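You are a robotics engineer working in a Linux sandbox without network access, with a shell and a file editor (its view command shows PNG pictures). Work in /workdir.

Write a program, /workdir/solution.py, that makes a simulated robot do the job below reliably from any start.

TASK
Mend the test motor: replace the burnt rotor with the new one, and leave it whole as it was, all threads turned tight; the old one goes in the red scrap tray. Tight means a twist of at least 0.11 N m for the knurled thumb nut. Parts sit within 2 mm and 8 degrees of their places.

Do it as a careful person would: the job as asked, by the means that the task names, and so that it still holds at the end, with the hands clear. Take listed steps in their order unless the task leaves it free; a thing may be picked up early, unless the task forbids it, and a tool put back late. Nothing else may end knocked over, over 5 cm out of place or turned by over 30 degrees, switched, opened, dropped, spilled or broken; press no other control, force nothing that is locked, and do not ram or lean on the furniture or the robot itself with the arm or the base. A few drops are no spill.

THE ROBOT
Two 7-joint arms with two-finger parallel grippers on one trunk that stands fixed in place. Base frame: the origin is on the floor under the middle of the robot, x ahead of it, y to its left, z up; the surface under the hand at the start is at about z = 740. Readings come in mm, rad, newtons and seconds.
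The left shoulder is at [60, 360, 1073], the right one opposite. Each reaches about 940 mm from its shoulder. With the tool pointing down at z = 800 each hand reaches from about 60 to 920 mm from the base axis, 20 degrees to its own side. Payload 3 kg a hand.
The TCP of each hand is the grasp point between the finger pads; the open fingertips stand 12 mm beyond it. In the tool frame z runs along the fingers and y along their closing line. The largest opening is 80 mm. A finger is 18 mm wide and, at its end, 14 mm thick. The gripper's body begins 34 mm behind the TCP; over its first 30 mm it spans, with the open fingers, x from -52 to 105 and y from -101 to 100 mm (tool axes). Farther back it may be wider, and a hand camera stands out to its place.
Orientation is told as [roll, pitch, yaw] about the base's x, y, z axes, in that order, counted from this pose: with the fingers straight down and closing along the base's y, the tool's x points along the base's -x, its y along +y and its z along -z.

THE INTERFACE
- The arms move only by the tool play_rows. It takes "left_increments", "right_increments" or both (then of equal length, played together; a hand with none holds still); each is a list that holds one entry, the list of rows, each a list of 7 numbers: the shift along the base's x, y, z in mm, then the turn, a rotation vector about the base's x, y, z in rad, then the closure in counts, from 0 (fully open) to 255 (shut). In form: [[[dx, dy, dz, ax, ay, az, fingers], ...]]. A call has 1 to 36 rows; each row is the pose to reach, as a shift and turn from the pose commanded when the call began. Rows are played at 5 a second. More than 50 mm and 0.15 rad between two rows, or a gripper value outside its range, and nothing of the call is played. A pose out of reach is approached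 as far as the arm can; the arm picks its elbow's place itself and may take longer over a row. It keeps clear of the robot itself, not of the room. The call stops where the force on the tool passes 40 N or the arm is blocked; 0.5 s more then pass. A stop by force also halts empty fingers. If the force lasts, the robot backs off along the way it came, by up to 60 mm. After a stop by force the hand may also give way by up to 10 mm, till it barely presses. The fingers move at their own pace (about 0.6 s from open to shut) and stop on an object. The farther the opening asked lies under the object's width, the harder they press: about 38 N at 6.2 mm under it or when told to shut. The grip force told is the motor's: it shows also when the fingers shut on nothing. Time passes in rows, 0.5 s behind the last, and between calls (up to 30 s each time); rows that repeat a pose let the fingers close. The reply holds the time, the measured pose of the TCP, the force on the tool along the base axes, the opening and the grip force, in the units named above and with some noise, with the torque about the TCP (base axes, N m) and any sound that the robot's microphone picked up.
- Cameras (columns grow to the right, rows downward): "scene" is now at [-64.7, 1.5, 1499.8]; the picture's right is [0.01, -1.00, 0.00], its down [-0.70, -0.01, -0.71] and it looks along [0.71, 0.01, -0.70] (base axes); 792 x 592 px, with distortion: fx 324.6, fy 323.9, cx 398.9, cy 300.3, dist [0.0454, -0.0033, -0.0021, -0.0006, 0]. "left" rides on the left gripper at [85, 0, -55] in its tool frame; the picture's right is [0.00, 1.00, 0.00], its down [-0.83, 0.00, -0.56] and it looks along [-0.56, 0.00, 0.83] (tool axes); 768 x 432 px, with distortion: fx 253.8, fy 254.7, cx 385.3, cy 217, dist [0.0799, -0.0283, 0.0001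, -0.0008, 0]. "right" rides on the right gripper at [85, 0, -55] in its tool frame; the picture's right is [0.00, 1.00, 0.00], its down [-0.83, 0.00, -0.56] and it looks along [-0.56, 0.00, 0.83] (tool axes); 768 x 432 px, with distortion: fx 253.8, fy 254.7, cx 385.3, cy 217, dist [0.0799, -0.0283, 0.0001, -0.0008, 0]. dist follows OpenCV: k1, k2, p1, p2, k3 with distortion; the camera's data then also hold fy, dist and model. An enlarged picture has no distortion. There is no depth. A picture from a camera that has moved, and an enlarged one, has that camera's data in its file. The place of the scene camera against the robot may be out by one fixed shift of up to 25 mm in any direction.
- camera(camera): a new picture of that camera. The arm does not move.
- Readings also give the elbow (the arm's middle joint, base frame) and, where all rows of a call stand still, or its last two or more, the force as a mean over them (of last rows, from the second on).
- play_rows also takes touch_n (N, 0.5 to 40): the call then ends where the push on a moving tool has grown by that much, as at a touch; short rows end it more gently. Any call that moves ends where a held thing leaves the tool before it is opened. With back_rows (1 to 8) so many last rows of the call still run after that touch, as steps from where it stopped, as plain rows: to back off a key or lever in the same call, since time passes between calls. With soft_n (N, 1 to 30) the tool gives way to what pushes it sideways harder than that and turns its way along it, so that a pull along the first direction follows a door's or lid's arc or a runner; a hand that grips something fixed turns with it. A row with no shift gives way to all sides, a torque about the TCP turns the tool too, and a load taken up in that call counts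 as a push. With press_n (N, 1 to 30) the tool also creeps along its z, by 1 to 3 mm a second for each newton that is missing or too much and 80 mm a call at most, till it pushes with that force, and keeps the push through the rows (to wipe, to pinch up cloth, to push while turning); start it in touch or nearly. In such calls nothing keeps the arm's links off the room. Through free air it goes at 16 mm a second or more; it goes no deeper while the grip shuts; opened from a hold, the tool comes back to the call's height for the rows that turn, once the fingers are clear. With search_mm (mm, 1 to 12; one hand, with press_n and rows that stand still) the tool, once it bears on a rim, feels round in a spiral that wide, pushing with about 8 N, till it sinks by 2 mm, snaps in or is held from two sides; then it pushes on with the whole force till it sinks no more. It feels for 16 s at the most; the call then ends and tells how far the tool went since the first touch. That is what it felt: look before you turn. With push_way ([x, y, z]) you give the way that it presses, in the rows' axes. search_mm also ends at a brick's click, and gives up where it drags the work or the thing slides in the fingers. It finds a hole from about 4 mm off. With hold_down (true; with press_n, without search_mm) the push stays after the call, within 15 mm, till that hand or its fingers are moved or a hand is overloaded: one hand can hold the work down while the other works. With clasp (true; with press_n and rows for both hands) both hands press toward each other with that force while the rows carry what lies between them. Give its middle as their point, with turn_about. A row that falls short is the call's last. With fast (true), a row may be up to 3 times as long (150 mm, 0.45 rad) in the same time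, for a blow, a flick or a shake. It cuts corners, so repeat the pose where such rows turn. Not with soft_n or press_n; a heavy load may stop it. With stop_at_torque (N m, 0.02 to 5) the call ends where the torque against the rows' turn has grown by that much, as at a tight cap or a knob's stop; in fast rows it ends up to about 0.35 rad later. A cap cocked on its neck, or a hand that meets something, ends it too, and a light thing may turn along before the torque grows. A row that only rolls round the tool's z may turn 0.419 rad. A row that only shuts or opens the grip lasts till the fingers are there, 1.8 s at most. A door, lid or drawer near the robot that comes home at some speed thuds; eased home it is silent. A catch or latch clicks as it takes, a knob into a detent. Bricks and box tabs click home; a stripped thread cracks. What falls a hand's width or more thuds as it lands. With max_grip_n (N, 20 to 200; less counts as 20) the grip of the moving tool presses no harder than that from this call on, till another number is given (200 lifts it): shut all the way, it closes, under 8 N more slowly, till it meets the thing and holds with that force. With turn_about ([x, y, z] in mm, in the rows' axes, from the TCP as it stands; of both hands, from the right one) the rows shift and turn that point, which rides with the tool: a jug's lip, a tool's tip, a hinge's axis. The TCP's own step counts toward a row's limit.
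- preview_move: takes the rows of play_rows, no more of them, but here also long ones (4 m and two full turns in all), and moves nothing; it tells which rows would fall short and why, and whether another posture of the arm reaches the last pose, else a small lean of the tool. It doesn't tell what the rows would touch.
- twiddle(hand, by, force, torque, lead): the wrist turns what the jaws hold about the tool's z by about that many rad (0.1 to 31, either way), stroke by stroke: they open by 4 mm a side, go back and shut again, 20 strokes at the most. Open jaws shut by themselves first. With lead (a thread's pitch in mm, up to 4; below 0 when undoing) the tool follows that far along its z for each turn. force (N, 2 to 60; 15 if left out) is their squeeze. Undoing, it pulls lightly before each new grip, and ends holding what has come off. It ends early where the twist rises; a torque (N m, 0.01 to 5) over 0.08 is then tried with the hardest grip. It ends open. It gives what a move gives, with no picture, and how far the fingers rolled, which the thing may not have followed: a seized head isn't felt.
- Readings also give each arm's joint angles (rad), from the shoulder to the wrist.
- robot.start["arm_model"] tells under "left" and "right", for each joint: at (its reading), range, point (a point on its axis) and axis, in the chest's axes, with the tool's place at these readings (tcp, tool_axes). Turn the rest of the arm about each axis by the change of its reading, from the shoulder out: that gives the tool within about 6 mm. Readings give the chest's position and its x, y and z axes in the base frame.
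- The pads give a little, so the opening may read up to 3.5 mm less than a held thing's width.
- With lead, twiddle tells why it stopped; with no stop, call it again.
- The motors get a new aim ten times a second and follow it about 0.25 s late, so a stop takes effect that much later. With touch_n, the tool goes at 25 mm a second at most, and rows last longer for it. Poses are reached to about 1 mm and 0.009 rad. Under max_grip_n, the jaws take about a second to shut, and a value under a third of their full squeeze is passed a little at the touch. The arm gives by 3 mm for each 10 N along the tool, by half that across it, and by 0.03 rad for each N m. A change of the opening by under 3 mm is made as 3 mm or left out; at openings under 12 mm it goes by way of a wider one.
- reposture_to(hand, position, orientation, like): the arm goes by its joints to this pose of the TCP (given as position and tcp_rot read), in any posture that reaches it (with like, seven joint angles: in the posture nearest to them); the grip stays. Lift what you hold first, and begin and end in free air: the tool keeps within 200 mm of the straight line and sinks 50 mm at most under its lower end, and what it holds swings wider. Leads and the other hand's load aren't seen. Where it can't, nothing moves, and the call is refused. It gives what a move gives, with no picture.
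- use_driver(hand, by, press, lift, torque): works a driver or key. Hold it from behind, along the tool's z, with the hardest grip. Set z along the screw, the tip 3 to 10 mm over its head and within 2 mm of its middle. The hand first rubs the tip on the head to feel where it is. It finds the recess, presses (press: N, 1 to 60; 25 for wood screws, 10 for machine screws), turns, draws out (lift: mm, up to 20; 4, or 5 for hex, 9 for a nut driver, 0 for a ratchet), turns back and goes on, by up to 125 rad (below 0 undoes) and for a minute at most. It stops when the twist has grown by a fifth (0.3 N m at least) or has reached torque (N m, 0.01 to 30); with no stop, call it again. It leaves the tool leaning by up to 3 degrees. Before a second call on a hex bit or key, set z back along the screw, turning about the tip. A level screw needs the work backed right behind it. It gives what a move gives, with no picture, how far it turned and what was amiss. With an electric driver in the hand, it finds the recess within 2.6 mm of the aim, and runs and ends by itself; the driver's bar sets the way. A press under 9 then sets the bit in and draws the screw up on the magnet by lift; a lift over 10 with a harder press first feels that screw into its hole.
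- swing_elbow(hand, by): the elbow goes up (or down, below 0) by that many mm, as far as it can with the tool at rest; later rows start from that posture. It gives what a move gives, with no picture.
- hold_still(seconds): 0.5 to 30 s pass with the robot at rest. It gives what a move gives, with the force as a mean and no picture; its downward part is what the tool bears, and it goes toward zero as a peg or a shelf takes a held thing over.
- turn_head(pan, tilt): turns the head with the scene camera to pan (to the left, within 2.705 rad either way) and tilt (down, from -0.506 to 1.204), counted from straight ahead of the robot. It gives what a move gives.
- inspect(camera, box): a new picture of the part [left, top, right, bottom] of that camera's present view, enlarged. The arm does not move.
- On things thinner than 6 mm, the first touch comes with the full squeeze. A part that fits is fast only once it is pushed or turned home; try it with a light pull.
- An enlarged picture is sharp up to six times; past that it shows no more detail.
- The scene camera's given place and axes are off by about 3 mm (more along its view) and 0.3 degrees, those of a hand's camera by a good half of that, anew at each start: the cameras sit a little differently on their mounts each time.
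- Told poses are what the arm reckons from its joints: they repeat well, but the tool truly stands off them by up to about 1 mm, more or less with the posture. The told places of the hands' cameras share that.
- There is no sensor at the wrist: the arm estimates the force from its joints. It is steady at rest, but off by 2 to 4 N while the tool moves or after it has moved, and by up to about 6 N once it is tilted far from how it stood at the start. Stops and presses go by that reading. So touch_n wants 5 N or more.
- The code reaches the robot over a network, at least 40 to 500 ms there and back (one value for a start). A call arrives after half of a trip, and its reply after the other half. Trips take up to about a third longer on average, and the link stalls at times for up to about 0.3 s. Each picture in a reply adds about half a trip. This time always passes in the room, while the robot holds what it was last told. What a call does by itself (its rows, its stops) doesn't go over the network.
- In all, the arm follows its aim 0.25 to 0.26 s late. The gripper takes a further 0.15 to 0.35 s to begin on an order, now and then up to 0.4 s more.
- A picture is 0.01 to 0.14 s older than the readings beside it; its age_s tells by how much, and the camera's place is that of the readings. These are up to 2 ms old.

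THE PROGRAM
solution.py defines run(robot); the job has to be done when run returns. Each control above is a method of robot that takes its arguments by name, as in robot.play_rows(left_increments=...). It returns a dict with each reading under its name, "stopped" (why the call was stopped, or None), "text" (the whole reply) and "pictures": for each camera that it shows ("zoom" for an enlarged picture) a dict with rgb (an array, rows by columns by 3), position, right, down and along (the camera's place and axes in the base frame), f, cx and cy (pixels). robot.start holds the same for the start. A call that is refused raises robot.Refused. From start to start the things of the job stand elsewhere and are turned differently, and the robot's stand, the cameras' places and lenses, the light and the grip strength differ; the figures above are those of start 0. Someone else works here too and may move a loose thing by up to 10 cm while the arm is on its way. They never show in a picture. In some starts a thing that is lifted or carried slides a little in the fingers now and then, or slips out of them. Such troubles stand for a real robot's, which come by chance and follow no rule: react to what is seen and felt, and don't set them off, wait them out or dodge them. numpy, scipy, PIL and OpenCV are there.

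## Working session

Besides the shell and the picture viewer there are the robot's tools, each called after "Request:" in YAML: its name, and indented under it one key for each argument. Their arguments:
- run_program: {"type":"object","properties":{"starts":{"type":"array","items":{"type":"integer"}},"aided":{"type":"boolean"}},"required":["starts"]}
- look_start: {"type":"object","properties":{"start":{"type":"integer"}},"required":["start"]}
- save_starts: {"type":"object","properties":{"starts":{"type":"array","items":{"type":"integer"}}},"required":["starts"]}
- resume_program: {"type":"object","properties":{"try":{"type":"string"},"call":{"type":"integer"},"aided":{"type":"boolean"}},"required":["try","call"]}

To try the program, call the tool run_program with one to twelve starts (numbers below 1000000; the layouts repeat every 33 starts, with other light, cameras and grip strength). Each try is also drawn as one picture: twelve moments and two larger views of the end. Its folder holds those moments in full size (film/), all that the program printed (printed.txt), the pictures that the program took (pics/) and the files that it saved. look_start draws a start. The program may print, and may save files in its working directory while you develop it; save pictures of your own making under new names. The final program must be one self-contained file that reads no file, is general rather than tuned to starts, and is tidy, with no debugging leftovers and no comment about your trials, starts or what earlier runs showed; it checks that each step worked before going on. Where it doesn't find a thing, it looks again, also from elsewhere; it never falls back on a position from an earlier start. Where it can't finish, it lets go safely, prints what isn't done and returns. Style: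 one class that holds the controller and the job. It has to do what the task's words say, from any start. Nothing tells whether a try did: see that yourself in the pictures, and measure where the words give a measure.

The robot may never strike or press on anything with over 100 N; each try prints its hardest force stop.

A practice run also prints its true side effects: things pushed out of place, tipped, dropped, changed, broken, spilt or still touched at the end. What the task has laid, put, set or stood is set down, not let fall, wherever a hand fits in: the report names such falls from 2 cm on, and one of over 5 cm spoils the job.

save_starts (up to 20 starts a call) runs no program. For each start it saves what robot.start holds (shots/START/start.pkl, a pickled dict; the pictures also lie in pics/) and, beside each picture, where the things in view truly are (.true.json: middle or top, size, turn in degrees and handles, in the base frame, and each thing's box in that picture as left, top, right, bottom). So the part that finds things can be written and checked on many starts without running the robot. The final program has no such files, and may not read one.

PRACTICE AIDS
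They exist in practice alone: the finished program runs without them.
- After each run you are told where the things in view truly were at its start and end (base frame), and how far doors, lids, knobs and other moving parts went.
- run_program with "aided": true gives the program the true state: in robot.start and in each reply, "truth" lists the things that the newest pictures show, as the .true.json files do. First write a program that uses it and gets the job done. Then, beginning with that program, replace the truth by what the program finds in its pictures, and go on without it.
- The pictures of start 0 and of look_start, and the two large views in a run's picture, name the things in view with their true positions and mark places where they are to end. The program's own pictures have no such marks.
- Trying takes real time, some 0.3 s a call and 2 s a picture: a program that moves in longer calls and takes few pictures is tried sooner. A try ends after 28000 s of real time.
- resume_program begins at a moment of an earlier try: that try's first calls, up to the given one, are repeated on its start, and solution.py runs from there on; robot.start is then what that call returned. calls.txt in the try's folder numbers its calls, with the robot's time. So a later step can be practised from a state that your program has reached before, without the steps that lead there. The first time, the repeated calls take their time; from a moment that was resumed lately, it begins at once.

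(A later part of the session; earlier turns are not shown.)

View /tmp/m.png

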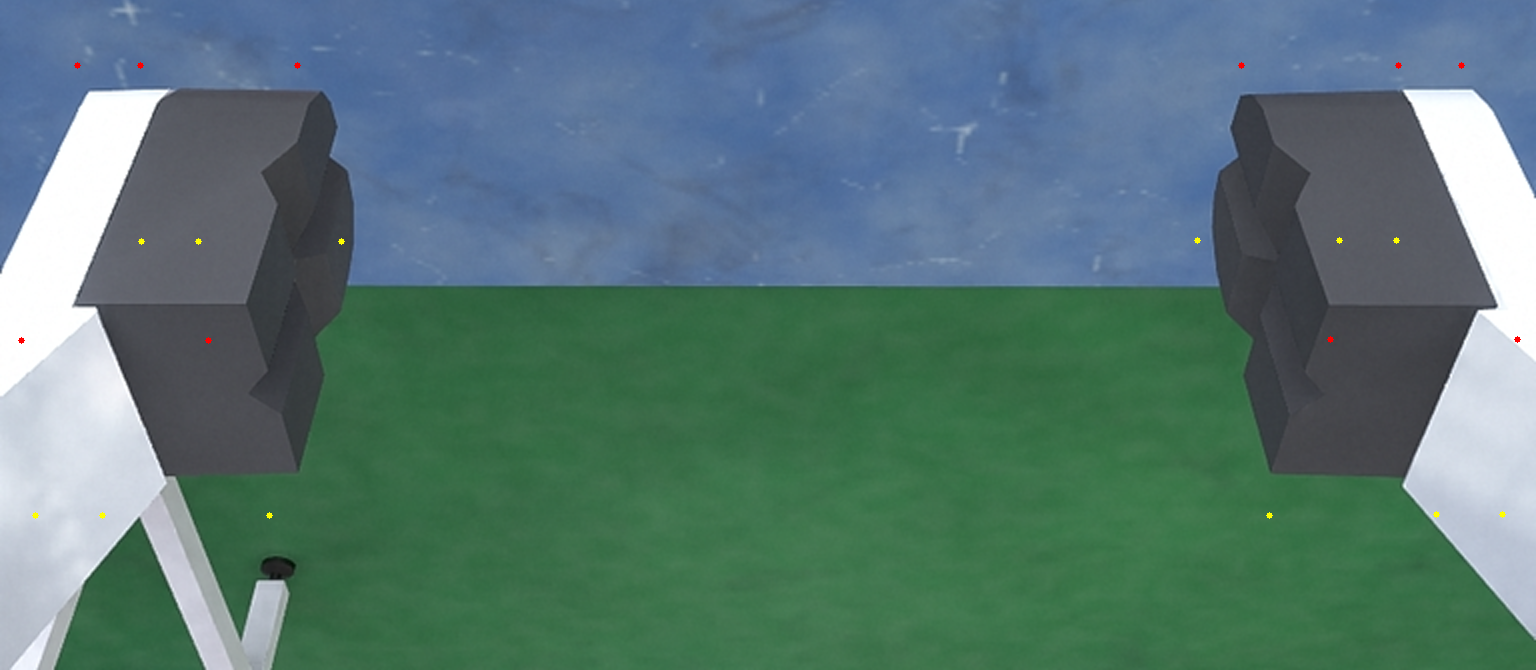

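```bash
cd /workdir/dev; ls -la . src; cat src/a_head.py; cat src/b_parts.py
```

```text
.:
total 100
drwxr-xr-x 3 agent agent 4096 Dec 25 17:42 .
drwxr-xr-x 7 agent agent 4096 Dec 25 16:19 ..
-rw-r--r-- 1 agent agent 1682 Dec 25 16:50 an1.py
-rw-r--r-- 1 agent agent  558 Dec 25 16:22 cat.py
-rw-r--r-- 1 agent agent 2328 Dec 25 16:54 dbg.py
-rw-r--r-- 1 agent agent  687 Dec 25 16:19 e1.py
-rw-r--r-- 1 agent agent  806 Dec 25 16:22 e2.py
-rw-r--r-- 1 agent agent 1428 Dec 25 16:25 e3.py
-rw-r--r-- 1 agent agent 1422 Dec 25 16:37 e4.py
-rw-r--r-- 1 agent agent 1959 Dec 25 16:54 e5.py
-rw-r--r-- 1 agent agent 1961 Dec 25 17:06 e6.py
-rw-r--r-- 1 agent agent 3255 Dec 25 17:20 e7.py
-rw-r--r-- 1 agent agent 2146 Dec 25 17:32 e8.py
-rw-r--r-- 1 agent agent 2319 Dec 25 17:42 e9.py
-rw-r--r-- 1 agent agent 2519 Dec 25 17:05 fake.py
-rw-r--r-- 1 agent agent 5155 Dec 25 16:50 geo.py
-rw-r--r-- 1 agent agent 1515 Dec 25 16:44 kin0.py
-rw-r--r-- 1 agent agent  780 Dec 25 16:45 kin1.py
-rwxr-xr-x 1 agent agent   77 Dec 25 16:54 mk.sh
-rw-r--r-- 1 agent agent  866 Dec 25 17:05 off.py
drwxr-xr-x 2 agent agent 4096 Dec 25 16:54 src
-rw-r--r-- 1 agent agent 1328 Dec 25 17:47 viz.py
-rw-r--r-- 1 agent agent 4390 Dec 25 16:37 xlib.py

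src:
total 32
drwxr-xr-x 2 agent agent  4096 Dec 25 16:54 .
drwxr-xr-x 3 agent agent  4096 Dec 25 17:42 ..
-rw-r--r-- 1 agent agent  4398 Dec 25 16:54 a_head.py
-rw-r--r-- 1 agent agent  1071 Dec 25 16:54 b_parts.py
-rw-r--r-- 1 agent agent 10353 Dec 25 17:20 c_motion.py
"""Mend the test motor: change its burnt rotor for the new one and close it up again.

Lengths are in mm and angles in rad, in the robot's base frame. A pose is a pair (p, R).
"""
import cv2
import numpy as np
from scipy.spatial.transform import Rotation

HANDS = ("left", "right")
SIDE = {"left": 1, "right": -1}
UP = np.array([0.0, 0.0, 1.0])
EYE = np.eye(3)
DOWN = np.diag([-1.0, 1.0, -1.0])


def unit(v):
    v = np.asarray(v, float)
    return v / np.linalg.norm(v, axis=-1, keepdims=True)


def turn(rotvec):
    return Rotation.from_rotvec(rotvec).as_matrix()


def rotvec(R):
    return Rotation.from_matrix(R).as_rotvec()


def wrap(angle):
    return (angle + np.pi) % (2 * np.pi) - np.pi


def level(angle):
    return np.array([np.cos(angle), np.sin(angle), 0.0])


def frame(z, y):
    """The axes with this z whose y is nearest to the given one."""
    z = unit(z)
    y = unit(y - z * (y @ z))
    return np.column_stack([np.cross(y, z), y, z])


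def upright(yaw):
    """The tool pointing down."""
    return turn(UP * yaw) @ DOWN


def lean_and_yaw(R):
    """Splits a tool orientation so that R = turn(lean) @ upright(yaw)."""
    axis = np.cross(-UP, R[:, 2])
    size = np.linalg.norm(axis)
    lean = axis * np.arctan2(size, -R[2, 2]) / max(size, 1e-9)
    rest = turn(-lean) @ R @ DOWN
    return lean, np.arctan2(rest[1, 0], rest[0, 0])


def line(start, end, laps=0, step=40.0):
    """Poses from start to end, one row apart; laps adds whole turns of the wrist."""
    (lean0, yaw0), (lean1, yaw1) = lean_and_yaw(start[1]), lean_and_yaw(end[1])
    shift, lean, yaw = end[0] - start[0], lean1 - lean0, wrap(yaw1 - yaw0) + 2 * np.pi * laps
    count = int(max(np.linalg.norm(shift) / step, (np.linalg.norm(lean) + abs(yaw)) / 0.14)) + 1
    return [(start[0] + shift * f, turn(lean0 + lean * f) @ upright(yaw0 + yaw * f))
            for f in np.arange(1, count + 1) / count]


def boxes(*corners):
    """Boxes from pairs of opposite corners; the rows of one are middle, half sizes and three axes."""
    low, high = np.array(corners, float).transpose(1, 0, 2)
    return np.array([[(a + b) / 2, np.abs(b - a) / 2, *EYE] for a, b in zip(low, high)])


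def placed(shape, p, R):
    """The boxes of a shape at one pose or at many."""
    out = np.einsum("...ij,bkj->...bki", R, shape)
    out[..., 0, :] += np.asarray(p)[..., None, :]
    out[..., 1, :] = shape[:, 1]
    return out


def box_gap(a, b):
    """The widest gap along a separating axis between each box of a and each of b."""
    a = a[..., None, :, :]
    u, v = np.broadcast_arrays(a[..., 2:, :], b[:, 2:])
    crossed = np.cross(u[..., :, None, :], v[..., None, :, :]).reshape(*u.shape[:-2], 9, 3)
    axes = np.concatenate([u, v, crossed], -2)
    size = np.linalg.norm(axes, axis=-1)
    reach = (np.abs(axes @ u.swapaxes(-1, -2)) @ a[..., 1, :, None]
             + np.abs(axes @ v.swapaxes(-1, -2)) @ b[:, 1, :, None])
    gap = (np.abs(axes @ (b[:, 0] - a[..., 0, :])[..., None]) - reach)[..., 0]
    return np.where(size > 1e-3, gap / np.maximum(size, 1e-3), -np.inf).max(-1)


def point_gap(p, b):
    """The signed distance from each point to each box."""
    d = np.abs(np.einsum("bij,...bj->...bi", b[:, 2:], p[..., None, :] - b[:, 0])) - b[:, 1]
    return np.linalg.norm(np.maximum(d, 0), axis=-1) + np.minimum(d.max(-1), 0)


def finger_boxes(opening):
    return boxes(*[((-wide, side * opening / 2, back), (wide, side * (opening / 2 + thick), front))
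                   for side in (-1, 1)
                   for wide, thick, back, front in ((9, 14, -8, 12), (10, 21, -20, -8), (11, 27, -34, -20))])


# The hand with its camera, in the tool frame.
HAND = boxes(((-24, -101, -60), (24, 101, -34)), ((-33, -101, -126), (33, 101, -60)),
             ((-52, -25, -100), (-20, 25, -45)), ((62, -22, -85), (105, 22, -34)),
             ((20, -10, -105), (80, 10, -50)))
# Balls round the right arm: the joint each follows, its place from the wrist with all joints at zero, its radius.
LINKS = np.array([(3, 82, 0, -384, 72), (3, 40, 0, -330, 62), (4, 0, 0, -265, 57), (4, 0, 10, -210, 56),
                  (4, 0, 45, -160, 48), (4, 0, 70, -120, 42), (4, 0, 85, -80, 40), (4, 0, 85, -40, 45),
                  (4, 0, 80, 0, 52), (5, 0, 10, 0, 56), (5, -44, 0, -10, 55), (5, -88, 0, -45, 48),
                  (5, -88, 0, 20, 48), (6, -88, 0, 70, 47), (6, -148, 0, 85, 30), (6, -28, 0, 85, 30)])

# Each thing's frame has z up as it stands in use. The motor's has y along the row of studs.
SHAPES = {
    "table": boxes(((0, -900, -40), (1200, 900, 0))),
    "leaflet": np.concatenate([placed(boxes(((-10, -210, 0), (0, 210, 306))), np.zeros(3), turn([0, -0.518, 0])),
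                               boxes(((-193, -210, 0), (-151, 210, 255)))]),
    "tray": boxes(((-65, -80, 0), (-56, 80, 40)), ((56, -80, 0), (65, 80, 40)),
                  ((-65, -80, 0), (65, -71, 40)), ((-65, 71, 0), (65, 80, 40))),
    "holder": boxes(((-30, -35, 0), (30, 35, 16))),
    "motor": boxes(((-48, -61, 0), (48, 61, 11)), ((-22, -48, 0), (22, 48, 16)), ((-25, -25, 0), (25, 25, 70)),
                   ((-25, -13, 0), (25, 13, 79)), ((-2.5, -35.5, 0), (2.5, -30.5, 107)),
                   ((-2.5, 30.5, 0), (2.5, 35.5, 107))),
    "bridge": boxes(((-12, -41, -8), (12, 41, 3)), ((-8, -25, -32), (8, 25, -8))),
    "nut": boxes(((-9, -9, -13), (9, 9, 0))),
    "rotor": boxes(((-14, -14, -25), (14, 14, 25)), ((-7, -7, -32), (7, 7, 40)), ((-2.5, -2.5, -42), (2.5, 2.5, 54))),
}
```

```bash
cd /workdir/dev; cat src/c_motion.py; cat dbg.py mk.sh viz.py off.py
```

```text
class MotorRepair:
    def __init__(self, robot):
        self.robot = robot
        self.state = robot.start
        self.arms = {hand: self.arm_model(hand) for hand in HANDS}
        self.aim = {hand: self.pose(hand) for hand in HANDS}
        self.opening = {hand: 80.0 for hand in HANDS}
        self.held = {hand: None for hand in HANDS}
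        self.things = {"table": (UP * 740.0, EYE)}

    # ---- The arms' model

    def arm_model(self, hand):
        told = self.robot.start["arm_model"][hand]
        chest, axes = np.array(self.state["chest position"]), np.array(self.state["chest axes"])
        arm = {"at": np.array(told["at"]), "range": np.array(told["range"]),
               "point": told["point"] @ axes + chest, "axis": unit(told["axis"] @ axes),
               "tcp": told["tcp"] @ axes + chest, "tool": (told["tool_axes"] @ axes).T}
        R, t = self.chain(arm, np.zeros(7))
        balls = R[5] @ arm["point"][5] + t[5] + LINKS[:, 1:4] * [1, -SIDE[hand], 1]
        arm["balls"] = np.einsum("kji,kj->ki", R[LINKS[:, 0]], balls - t[LINKS[:, 0]])
        return arm

    @staticmethod
    def chain(arm, q):
        """How each link has turned and shifted from the model's posture at the joint angles q."""
        steps = turn((arm["axis"] * (q - arm["at"])[..., None]).reshape(-1, 3)).reshape(*q.shape, 3, 3)
        R, t = [EYE], [np.zeros(3)]
        for i in range(7):
            R.append(R[-1] @ steps[..., i, :, :])
            t.append(t[-1] + (R[-2] - R[-1]) @ arm["point"][i])
        return np.stack(R[1:], -3), np.stack(t[1:], -2)

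    def balls(self, hand, q):
        R, t = self.chain(self.arms[hand], q)
        link = LINKS[:, 0]
        return np.einsum("...kij,kj->...ki", R[..., link, :, :], self.arms[hand]["balls"]) + t[..., link, :]

    def miss(self, hand, q, p, R):
        """The way from the tool to the pose (in m and rad) and what each joint does to the tool."""
        arm = self.arms[hand]
        turns, shifts = self.chain(arm, q)
        last = turns[..., 6, :, :]
        tcp = last @ arm["tcp"] + shifts[..., 6, :]
        axes = np.einsum("...kij,kj->...ki", turns, arm["axis"])
        points = np.einsum("...kij,kj->...ki", turns, arm["point"]) + shifts
        error = np.concatenate([(p - tcp) / 1000, rotvec(R @ (last @ arm["tool"]).swapaxes(-1, -2))], -1)
        return error, np.concatenate([np.cross(axes, tcp[..., None, :] - points) / 1000, axes], -1)

    @staticmethod
    def joint_step(error, effect):
        step = (effect @ np.linalg.solve(effect.swapaxes(-1, -2) @ effect + 1e-5 * np.eye(6), error[..., None]))[..., 0]
        return step * 0.3 / np.maximum(np.abs(step).max(-1, keepdims=True), 0.3)

    def joint_room(self, hand, q):
        """How far the posture is from a joint's end, a stretched elbow and a straight wrist."""
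        low, high = self.arms[hand]["range"].T
        return np.minimum(np.minimum(q - low, high - q).min(-1), np.minimum(q[..., 3] - 0.55, q[..., 5] - 0.25))

    def postures(self, hand, p, R):
        """Joint angles with the elbow up for many poses, and their joint room (below 0: out of reach)."""
        arm = self.arms[hand]
        q = np.tile([0, 0.6, 0, 1.5, 0, 1.0, 0], (len(p), 1))
        out = p - arm["point"][0]
        q[:, 0] = np.arctan2(out[:, 1], out[:, 0]) * arm["axis"][0, 2]
        error, effect = self.miss(hand, q, p, R)
        q[:, 6] = (error[:, 3:] * effect[:, 6, 3:]).sum(1)
        for _ in range(25):
            error, effect = self.miss(hand, q, p, R)
            effect[:, 2] = 0
            q += self.joint_step(error, effect)
            q[:, 3] = np.maximum(q[:, 3], 0.55)
        middle = arm["range"][6].mean()
        q[:, 6] = middle + wrap(q[:, 6] - middle)
        return q, np.where(np.abs(error).max(1) < 5e-4, self.joint_room(hand, q), -1.0)

    def trace(self, hand, q, poses):
        """The joint angles that the robot will take along the poses, or None where it can't follow."""
        path = []
        for p, R in poses:
            for _ in range(3):
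                error, effect = self.miss(hand, q, p, R)
                q = q + self.joint_step(error, effect)
            if np.abs(error).max() > 2e-3 or self.joint_room(hand, q) < -0.02:
                return None
            path.append(q)

    # ---- Clearance

    def obstacles(self, hand, skip=()):
        """Boxes round all that stands about, and round the other arm."""
        other = HANDS[hand == "left"]
        found = [placed(SHAPES[name.split()[-1]], *pose) for name, pose in self.things.items() if name not in skip]
        found.append(placed(np.concatenate([HAND, boxes(((-11, -67, -34), (11, 67, 12)))]), *self.pose(other)))
        balls = zip(self.balls(other, self.joints(other)), LINKS[:, 4])
        found.append(boxes(*[(middle - radius, middle + radius) for middle, radius in list(balls)[2::2]]))
        return np.concatenate(found)

    def clearance(self, hand, q, p, R, opening, skip=(), load=None):
        """The least gap at each pose; the arm's counts a third, as its shape and place are less sure."""
        around = self.obstacles(hand, skip)
        gap = (point_gap(self.balls(hand, q), around).min(-1) - LINKS[:, 4]).min(-1) / 3
        near = around[point_gap(p, around).min(0) < 200]
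        if len(near):
            gap = np.minimum(gap, box_gap(placed(HAND, p, R), near).min((1, 2)))
        around = self.obstacles(hand, (*skip, "table"))
        near = around[point_gap(p, around).min(0) < 130]
        if len(near):
            tips = finger_boxes(opening) if load is None else np.concatenate([finger_boxes(opening), load])
            gap = np.minimum(gap, box_gap(placed(tips, p, R), near).min((1, 2)))
        return gap

    def rate(self, hand, poses, opening, skip=()):
        """A mark for each pose, about the clearance in mm; below 0 it is unfit."""
        p, R = map(np.array, zip(*poses))
        q, room = self.postures(hand, p, R)
        mark = np.full(len(p), -99.0)
        for part in np.array_split(np.flatnonzero(room > 0), len(p) // 100 + 1):
            if len(part):
                mark[part] = np.minimum(self.clearance(hand, q[part], p[part], R[part], opening, skip), 50 * room[part])
        return mark

    # ---- Moving

    def call(self, control, **arguments):
        self.state = getattr(self.robot, control)(**arguments)
        return self.state["stopped"]

    def pose(self, hand):
        return (np.array(self.state[hand + "_position"], float),
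                Rotation.from_euler("xyz", self.state[hand + "_tcp_rot"]).as_matrix() @ DOWN)

    def joints(self, hand):
        return np.array(self.state[hand + "_joint angles"], float)

    def width(self, hand):
        return self.state[hand + "_gripper_width"]

    def row(self, hand, shift=(0, 0, 0), spin=(0, 0, 0)):
        return [*map(float, shift), *map(float, spin), float(np.clip((80 - self.opening[hand]) * 255 / 80, 0, 255))]

    def rows(self, hand, rows, **options):
        """Plays rows and keeps track of the pose commanded, which the measured one scatters round."""
        p, R = self.aim[hand]
        p, R = p + rows[-1][:3], turn(rows[-1][3:6]) @ R
        stopped = self.call("play_rows", **{hand + "_increments": [rows]}, **options)
        at, axes = self.pose(hand)
        share = 1.0 if stopped or np.linalg.norm(at - p) > 2.5 else 0.2
        self.aim[hand] = p + share * (at - p), turn(share * rotvec(axes @ R.T)) @ R
        return stopped

    def play(self, hand, poses, **options):
        """Goes through the poses; returns why the robot stopped short, or None."""
        for i in range(0, len(poses), 21):
            at, axes = self.aim[hand]
            rows = [self.row(hand, p - at, rotvec(R @ axes.T)) for p, R in poses[i:i + 21]]
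            stopped = self.rows(hand, rows, **options)
            if stopped:
                return stopped
        return None

    def move(self, hand, pose, step=40.0, **options):
        return self.play(hand, line(self.aim[hand], pose, step=step), **options)

    def shift(self, hand, by, step=40.0, **options):
        p, R = self.aim[hand]
        return self.move(hand, (p + by, R), step, **options)

    def jaws(self, hand, opening, **options):
        self.opening[hand] = opening
        return self.rows(hand, [self.row(hand)], **options)

    def raise_elbow(self, hand):
        if abs(self.joints(hand)[2]) > 0.2:
            self.call("swing_elbow", hand=hand, by=300)

    def route(self, hand, goal):
        """The lowest way to the pose that is clear of everything, or None."""
        start, q = self.aim[hand], self.joints(hand)
        opening = max(self.opening[hand], self.width(hand))
        load = None
        if self.held[hand]:
            name, p, R = self.held[hand]
            load = placed(SHAPES[name.split()[-1]], p, R)
        best, best_gap = None, 0.0
        lowest = max(start[0][2], goal[0][2])
        table = self.things["table"][0][2]
        for height in [None, lowest] + [table + h for h in (100, 150, 200, 260, 330, 400) if table + h > lowest + 10]:
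            for laps in (0, 1, -1):
                if height is None:
                    poses = line(start, goal, laps)
                else:
                    up, over = ((np.append(p[:2], height), R) for p, R in (start, goal))
                    poses = line(start, up) + line(up, over, laps) + line(over, goal)
                path = self.trace(hand, q, poses)
                if path is None:
                    continue
                p, R = map(np.array, zip(start, *poses))
                gaps = self.clearance(hand, np.vstack([q, path]), p, R, opening, load=load)
                gap = gaps.min() - min(gaps[0], gaps[-1], 15.0) + 15.0 if gaps[1:].min() > min(gaps[0], 0) else -1.0
                if gap >= 14:
                    return poses
                if gap > best_gap:
                    best, best_gap = poses, gap
        return best

    def travel(self, hand, goal):
        """Goes to a pose in free air and raises the elbow there."""
        poses = self.route(hand, goal)
        if poses is None:
            self.raise_elbow(hand)
            poses = self.route(hand, goal)
        if poses is None:
            raise RuntimeError("the %s arm finds no clear way" % hand)
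        self.play(hand, poses)
        self.raise_elbow(hand)


import pickle, time
np.set_printoptions(precision=2, suppress=True, linewidth=200)
class Dbg(MotorRepair):
    verbose = True
    def call(self, control, **k):
        r = super().call(control, **k)
        l = self.state; self.ncall = getattr(self, 'ncall', 0) + 1
        with open('log.pkl', 'ab') as f: pickle.dump((control, k, {a: b for a, b in l.items() if a != 'pictures'}), f)
        h = k.get('hand') or ('left' if 'left_increments' in k else 'right')
        ex = [x[:150] for x in l['text'].split('\n') if not x.startswith(('left_', 'right_', 't:', 'chest', 'head', 'stops so far')) and 'joints allow' not in x]
        if self.verbose or ex:
            print(' ', l['t'], control[:5], h[0], l[h + '_position'], l[h + '_tcp_rot'], 'F', l[h + '_wrist_force'], 'w', l[h + '_gripper_width'], l[h + '_gripper_force'], 'q', l[h + '_joint angles'][2], l[h + '_joint angles'][6], ex or '')
        return r
    def tell(self, *names, cam='right'):
        r = self.robot.camera(camera=cam)
        print('   truth', [(t['name'], t['centre'], t['yaw'], t.get('tilt')) for t in r.get('truth', []) if 'centre' in t and any(n in t['name'] for n in names)])
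    def snap(self, h, name, P=None, size=80):
        if P is None:
            r = self.robot.camera(camera=h); p = r['pictures'][h]
        else:
            t, R = self.pose(h); c = t + R @ [85, 0, -55.]; A = R @ np.array([[0, 1, 0], [-.8266, 0, -.5627], [-.5627, 0, .8266]]).T
            q = A.T @ (np.array(P, float) - c); x = q[:2] / q[2]; x = x * (1 + .08 * (x @ x) - .028 * (x @ x) ** 2); u, v = 254 * x + [385, 217]; r = 254 * size / 2 / q[2]
            r = self.robot.inspect(camera=h, box=[float(b) for b in (max(0, u - r), max(0, v - r), min(768, u + r), min(432, v + r))]); p = r['pictures']['zoom']
        cv2.imwrite(name + '.png', p['rgb'][:, :, ::-1])
        pickle.dump(dict(pic=p, last={k: v for k, v in self.state.items() if k != 'pictures'}, truth=r.get('truth')), open(name + '.pkl', 'wb'))
    def start0(self):
        Z = lambda x, y, a=0: (np.array([x, y, 740.]), turn(UP * np.radians(a)))
        self.things.update({'leaflet': Z(570, -121, 1), 'tray': Z(720, 105), 'holder': Z(720, -300), 'motor': Z(720, -120)})
        for h in HANDS:
            self.opening[h] = 0 if self.state[h + '_gripper_force'] > 5 else round(self.width(h))
#!/bin/bash
cd /workdir/dev; cat src/*.py dbg.py "$@" > /workdir/solution.py
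import numpy as np,cv2,pickle,json
def proj(pic,P):
    P=np.atleast_2d(P); q=(P-pic['position'])@np.array([pic['right'],pic['down'],pic['along']]).T
    x,y=q[:,0]/q[:,2],q[:,1]/q[:,2]
    if 'dist' in pic:
        k1,k2,p1,p2,k3=pic['dist']; r=x*x+y*y; g=1+k1*r+k2*r*r+k3*r**3
        x,y=x*g+2*p1*x*y+p2*(r+2*x*x),y*g+p1*(r+2*y*y)+2*p2*x*y
    return np.c_[pic['cx']+pic['f']*x,pic['cy']+pic.get('fy',pic['f'])*y]
def ray(pic,uv):
    uv=np.atleast_2d(np.array(uv,float))
    K=np.array([[pic['f'],0,pic['cx']],[0,pic.get('fy',pic['f']),pic['cy']],[0,0,1]])
    n=cv2.undistortPoints(uv[:,None],K,np.array(pic.get('dist',np.zeros(5))))[:,0]
    return np.c_[n,np.ones(len(n))]@np.array([pic['right'],pic['down'],pic['along']])
def onplane(pic,uv,v,ax=2):
    r=ray(pic,uv); c=np.array(pic['position']); return c+r*((v-c[ax])/r[:,ax])[:,None]
def truth(s):
    T={}
    for c in ('scene','left','right'):
        for t in json.load(open(f'/workdir/shots/{s}/pics/000_{c}.true.json'))['things']:
            if 'top' not in t: T[t['name']]=t
    return T
def start(s): return pickle.load(open(f'/workdir/shots/{s}/start.pkl','rb'))
def shot(f): return pickle.load(open(f,'rb'))
def load(f):
    d=pickle.load(open(f+'.pkl','rb'))
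    if 'rgb' not in d['pic']: d['pic']['rgb']=cv2.imread(f+'.png')[:,:,::-1].copy()
    return d
"""offline helpers"""
import sys,runpy,glob,numpy as np
sys.path.insert(0,'/workdir/dev'); import fake,viz
src=''.join(open(f).read() for f in sorted(glob.glob('/workdir/dev/src/*.py')))
g={}; exec(src,g); globals().update({k:v for k,v in g.items() if not k.startswith('__')})
np.set_printoptions(precision=1,suppress=True,linewidth=200)
def world(s):
    f=fake.Fake(g,s); j=MotorRepair(f); T=viz.truth(s)
    def pr(n): t=T[n]; return np.array([*t['centre'][:2],740.]),turn(UP*np.radians(t['yaw']-90))
    p,R=pr('leaflet'); j.things['leaflet']=(p+R@[96,0,0],R)
    j.things['tray']=pr('red scrap tray'); j.things['motor']=pr('motor frame')
    if 'rotor holder' in T: j.things['holder']=pr('rotor holder')
    for h in HANDS:
        p=np.array([600,SIDE[h]*440,1080.]); q,_=j.postures(h,p[None],DOWN[None]); f.setp(h,p,DOWN,q[0])
    j.state=f.st
    return j,T
```

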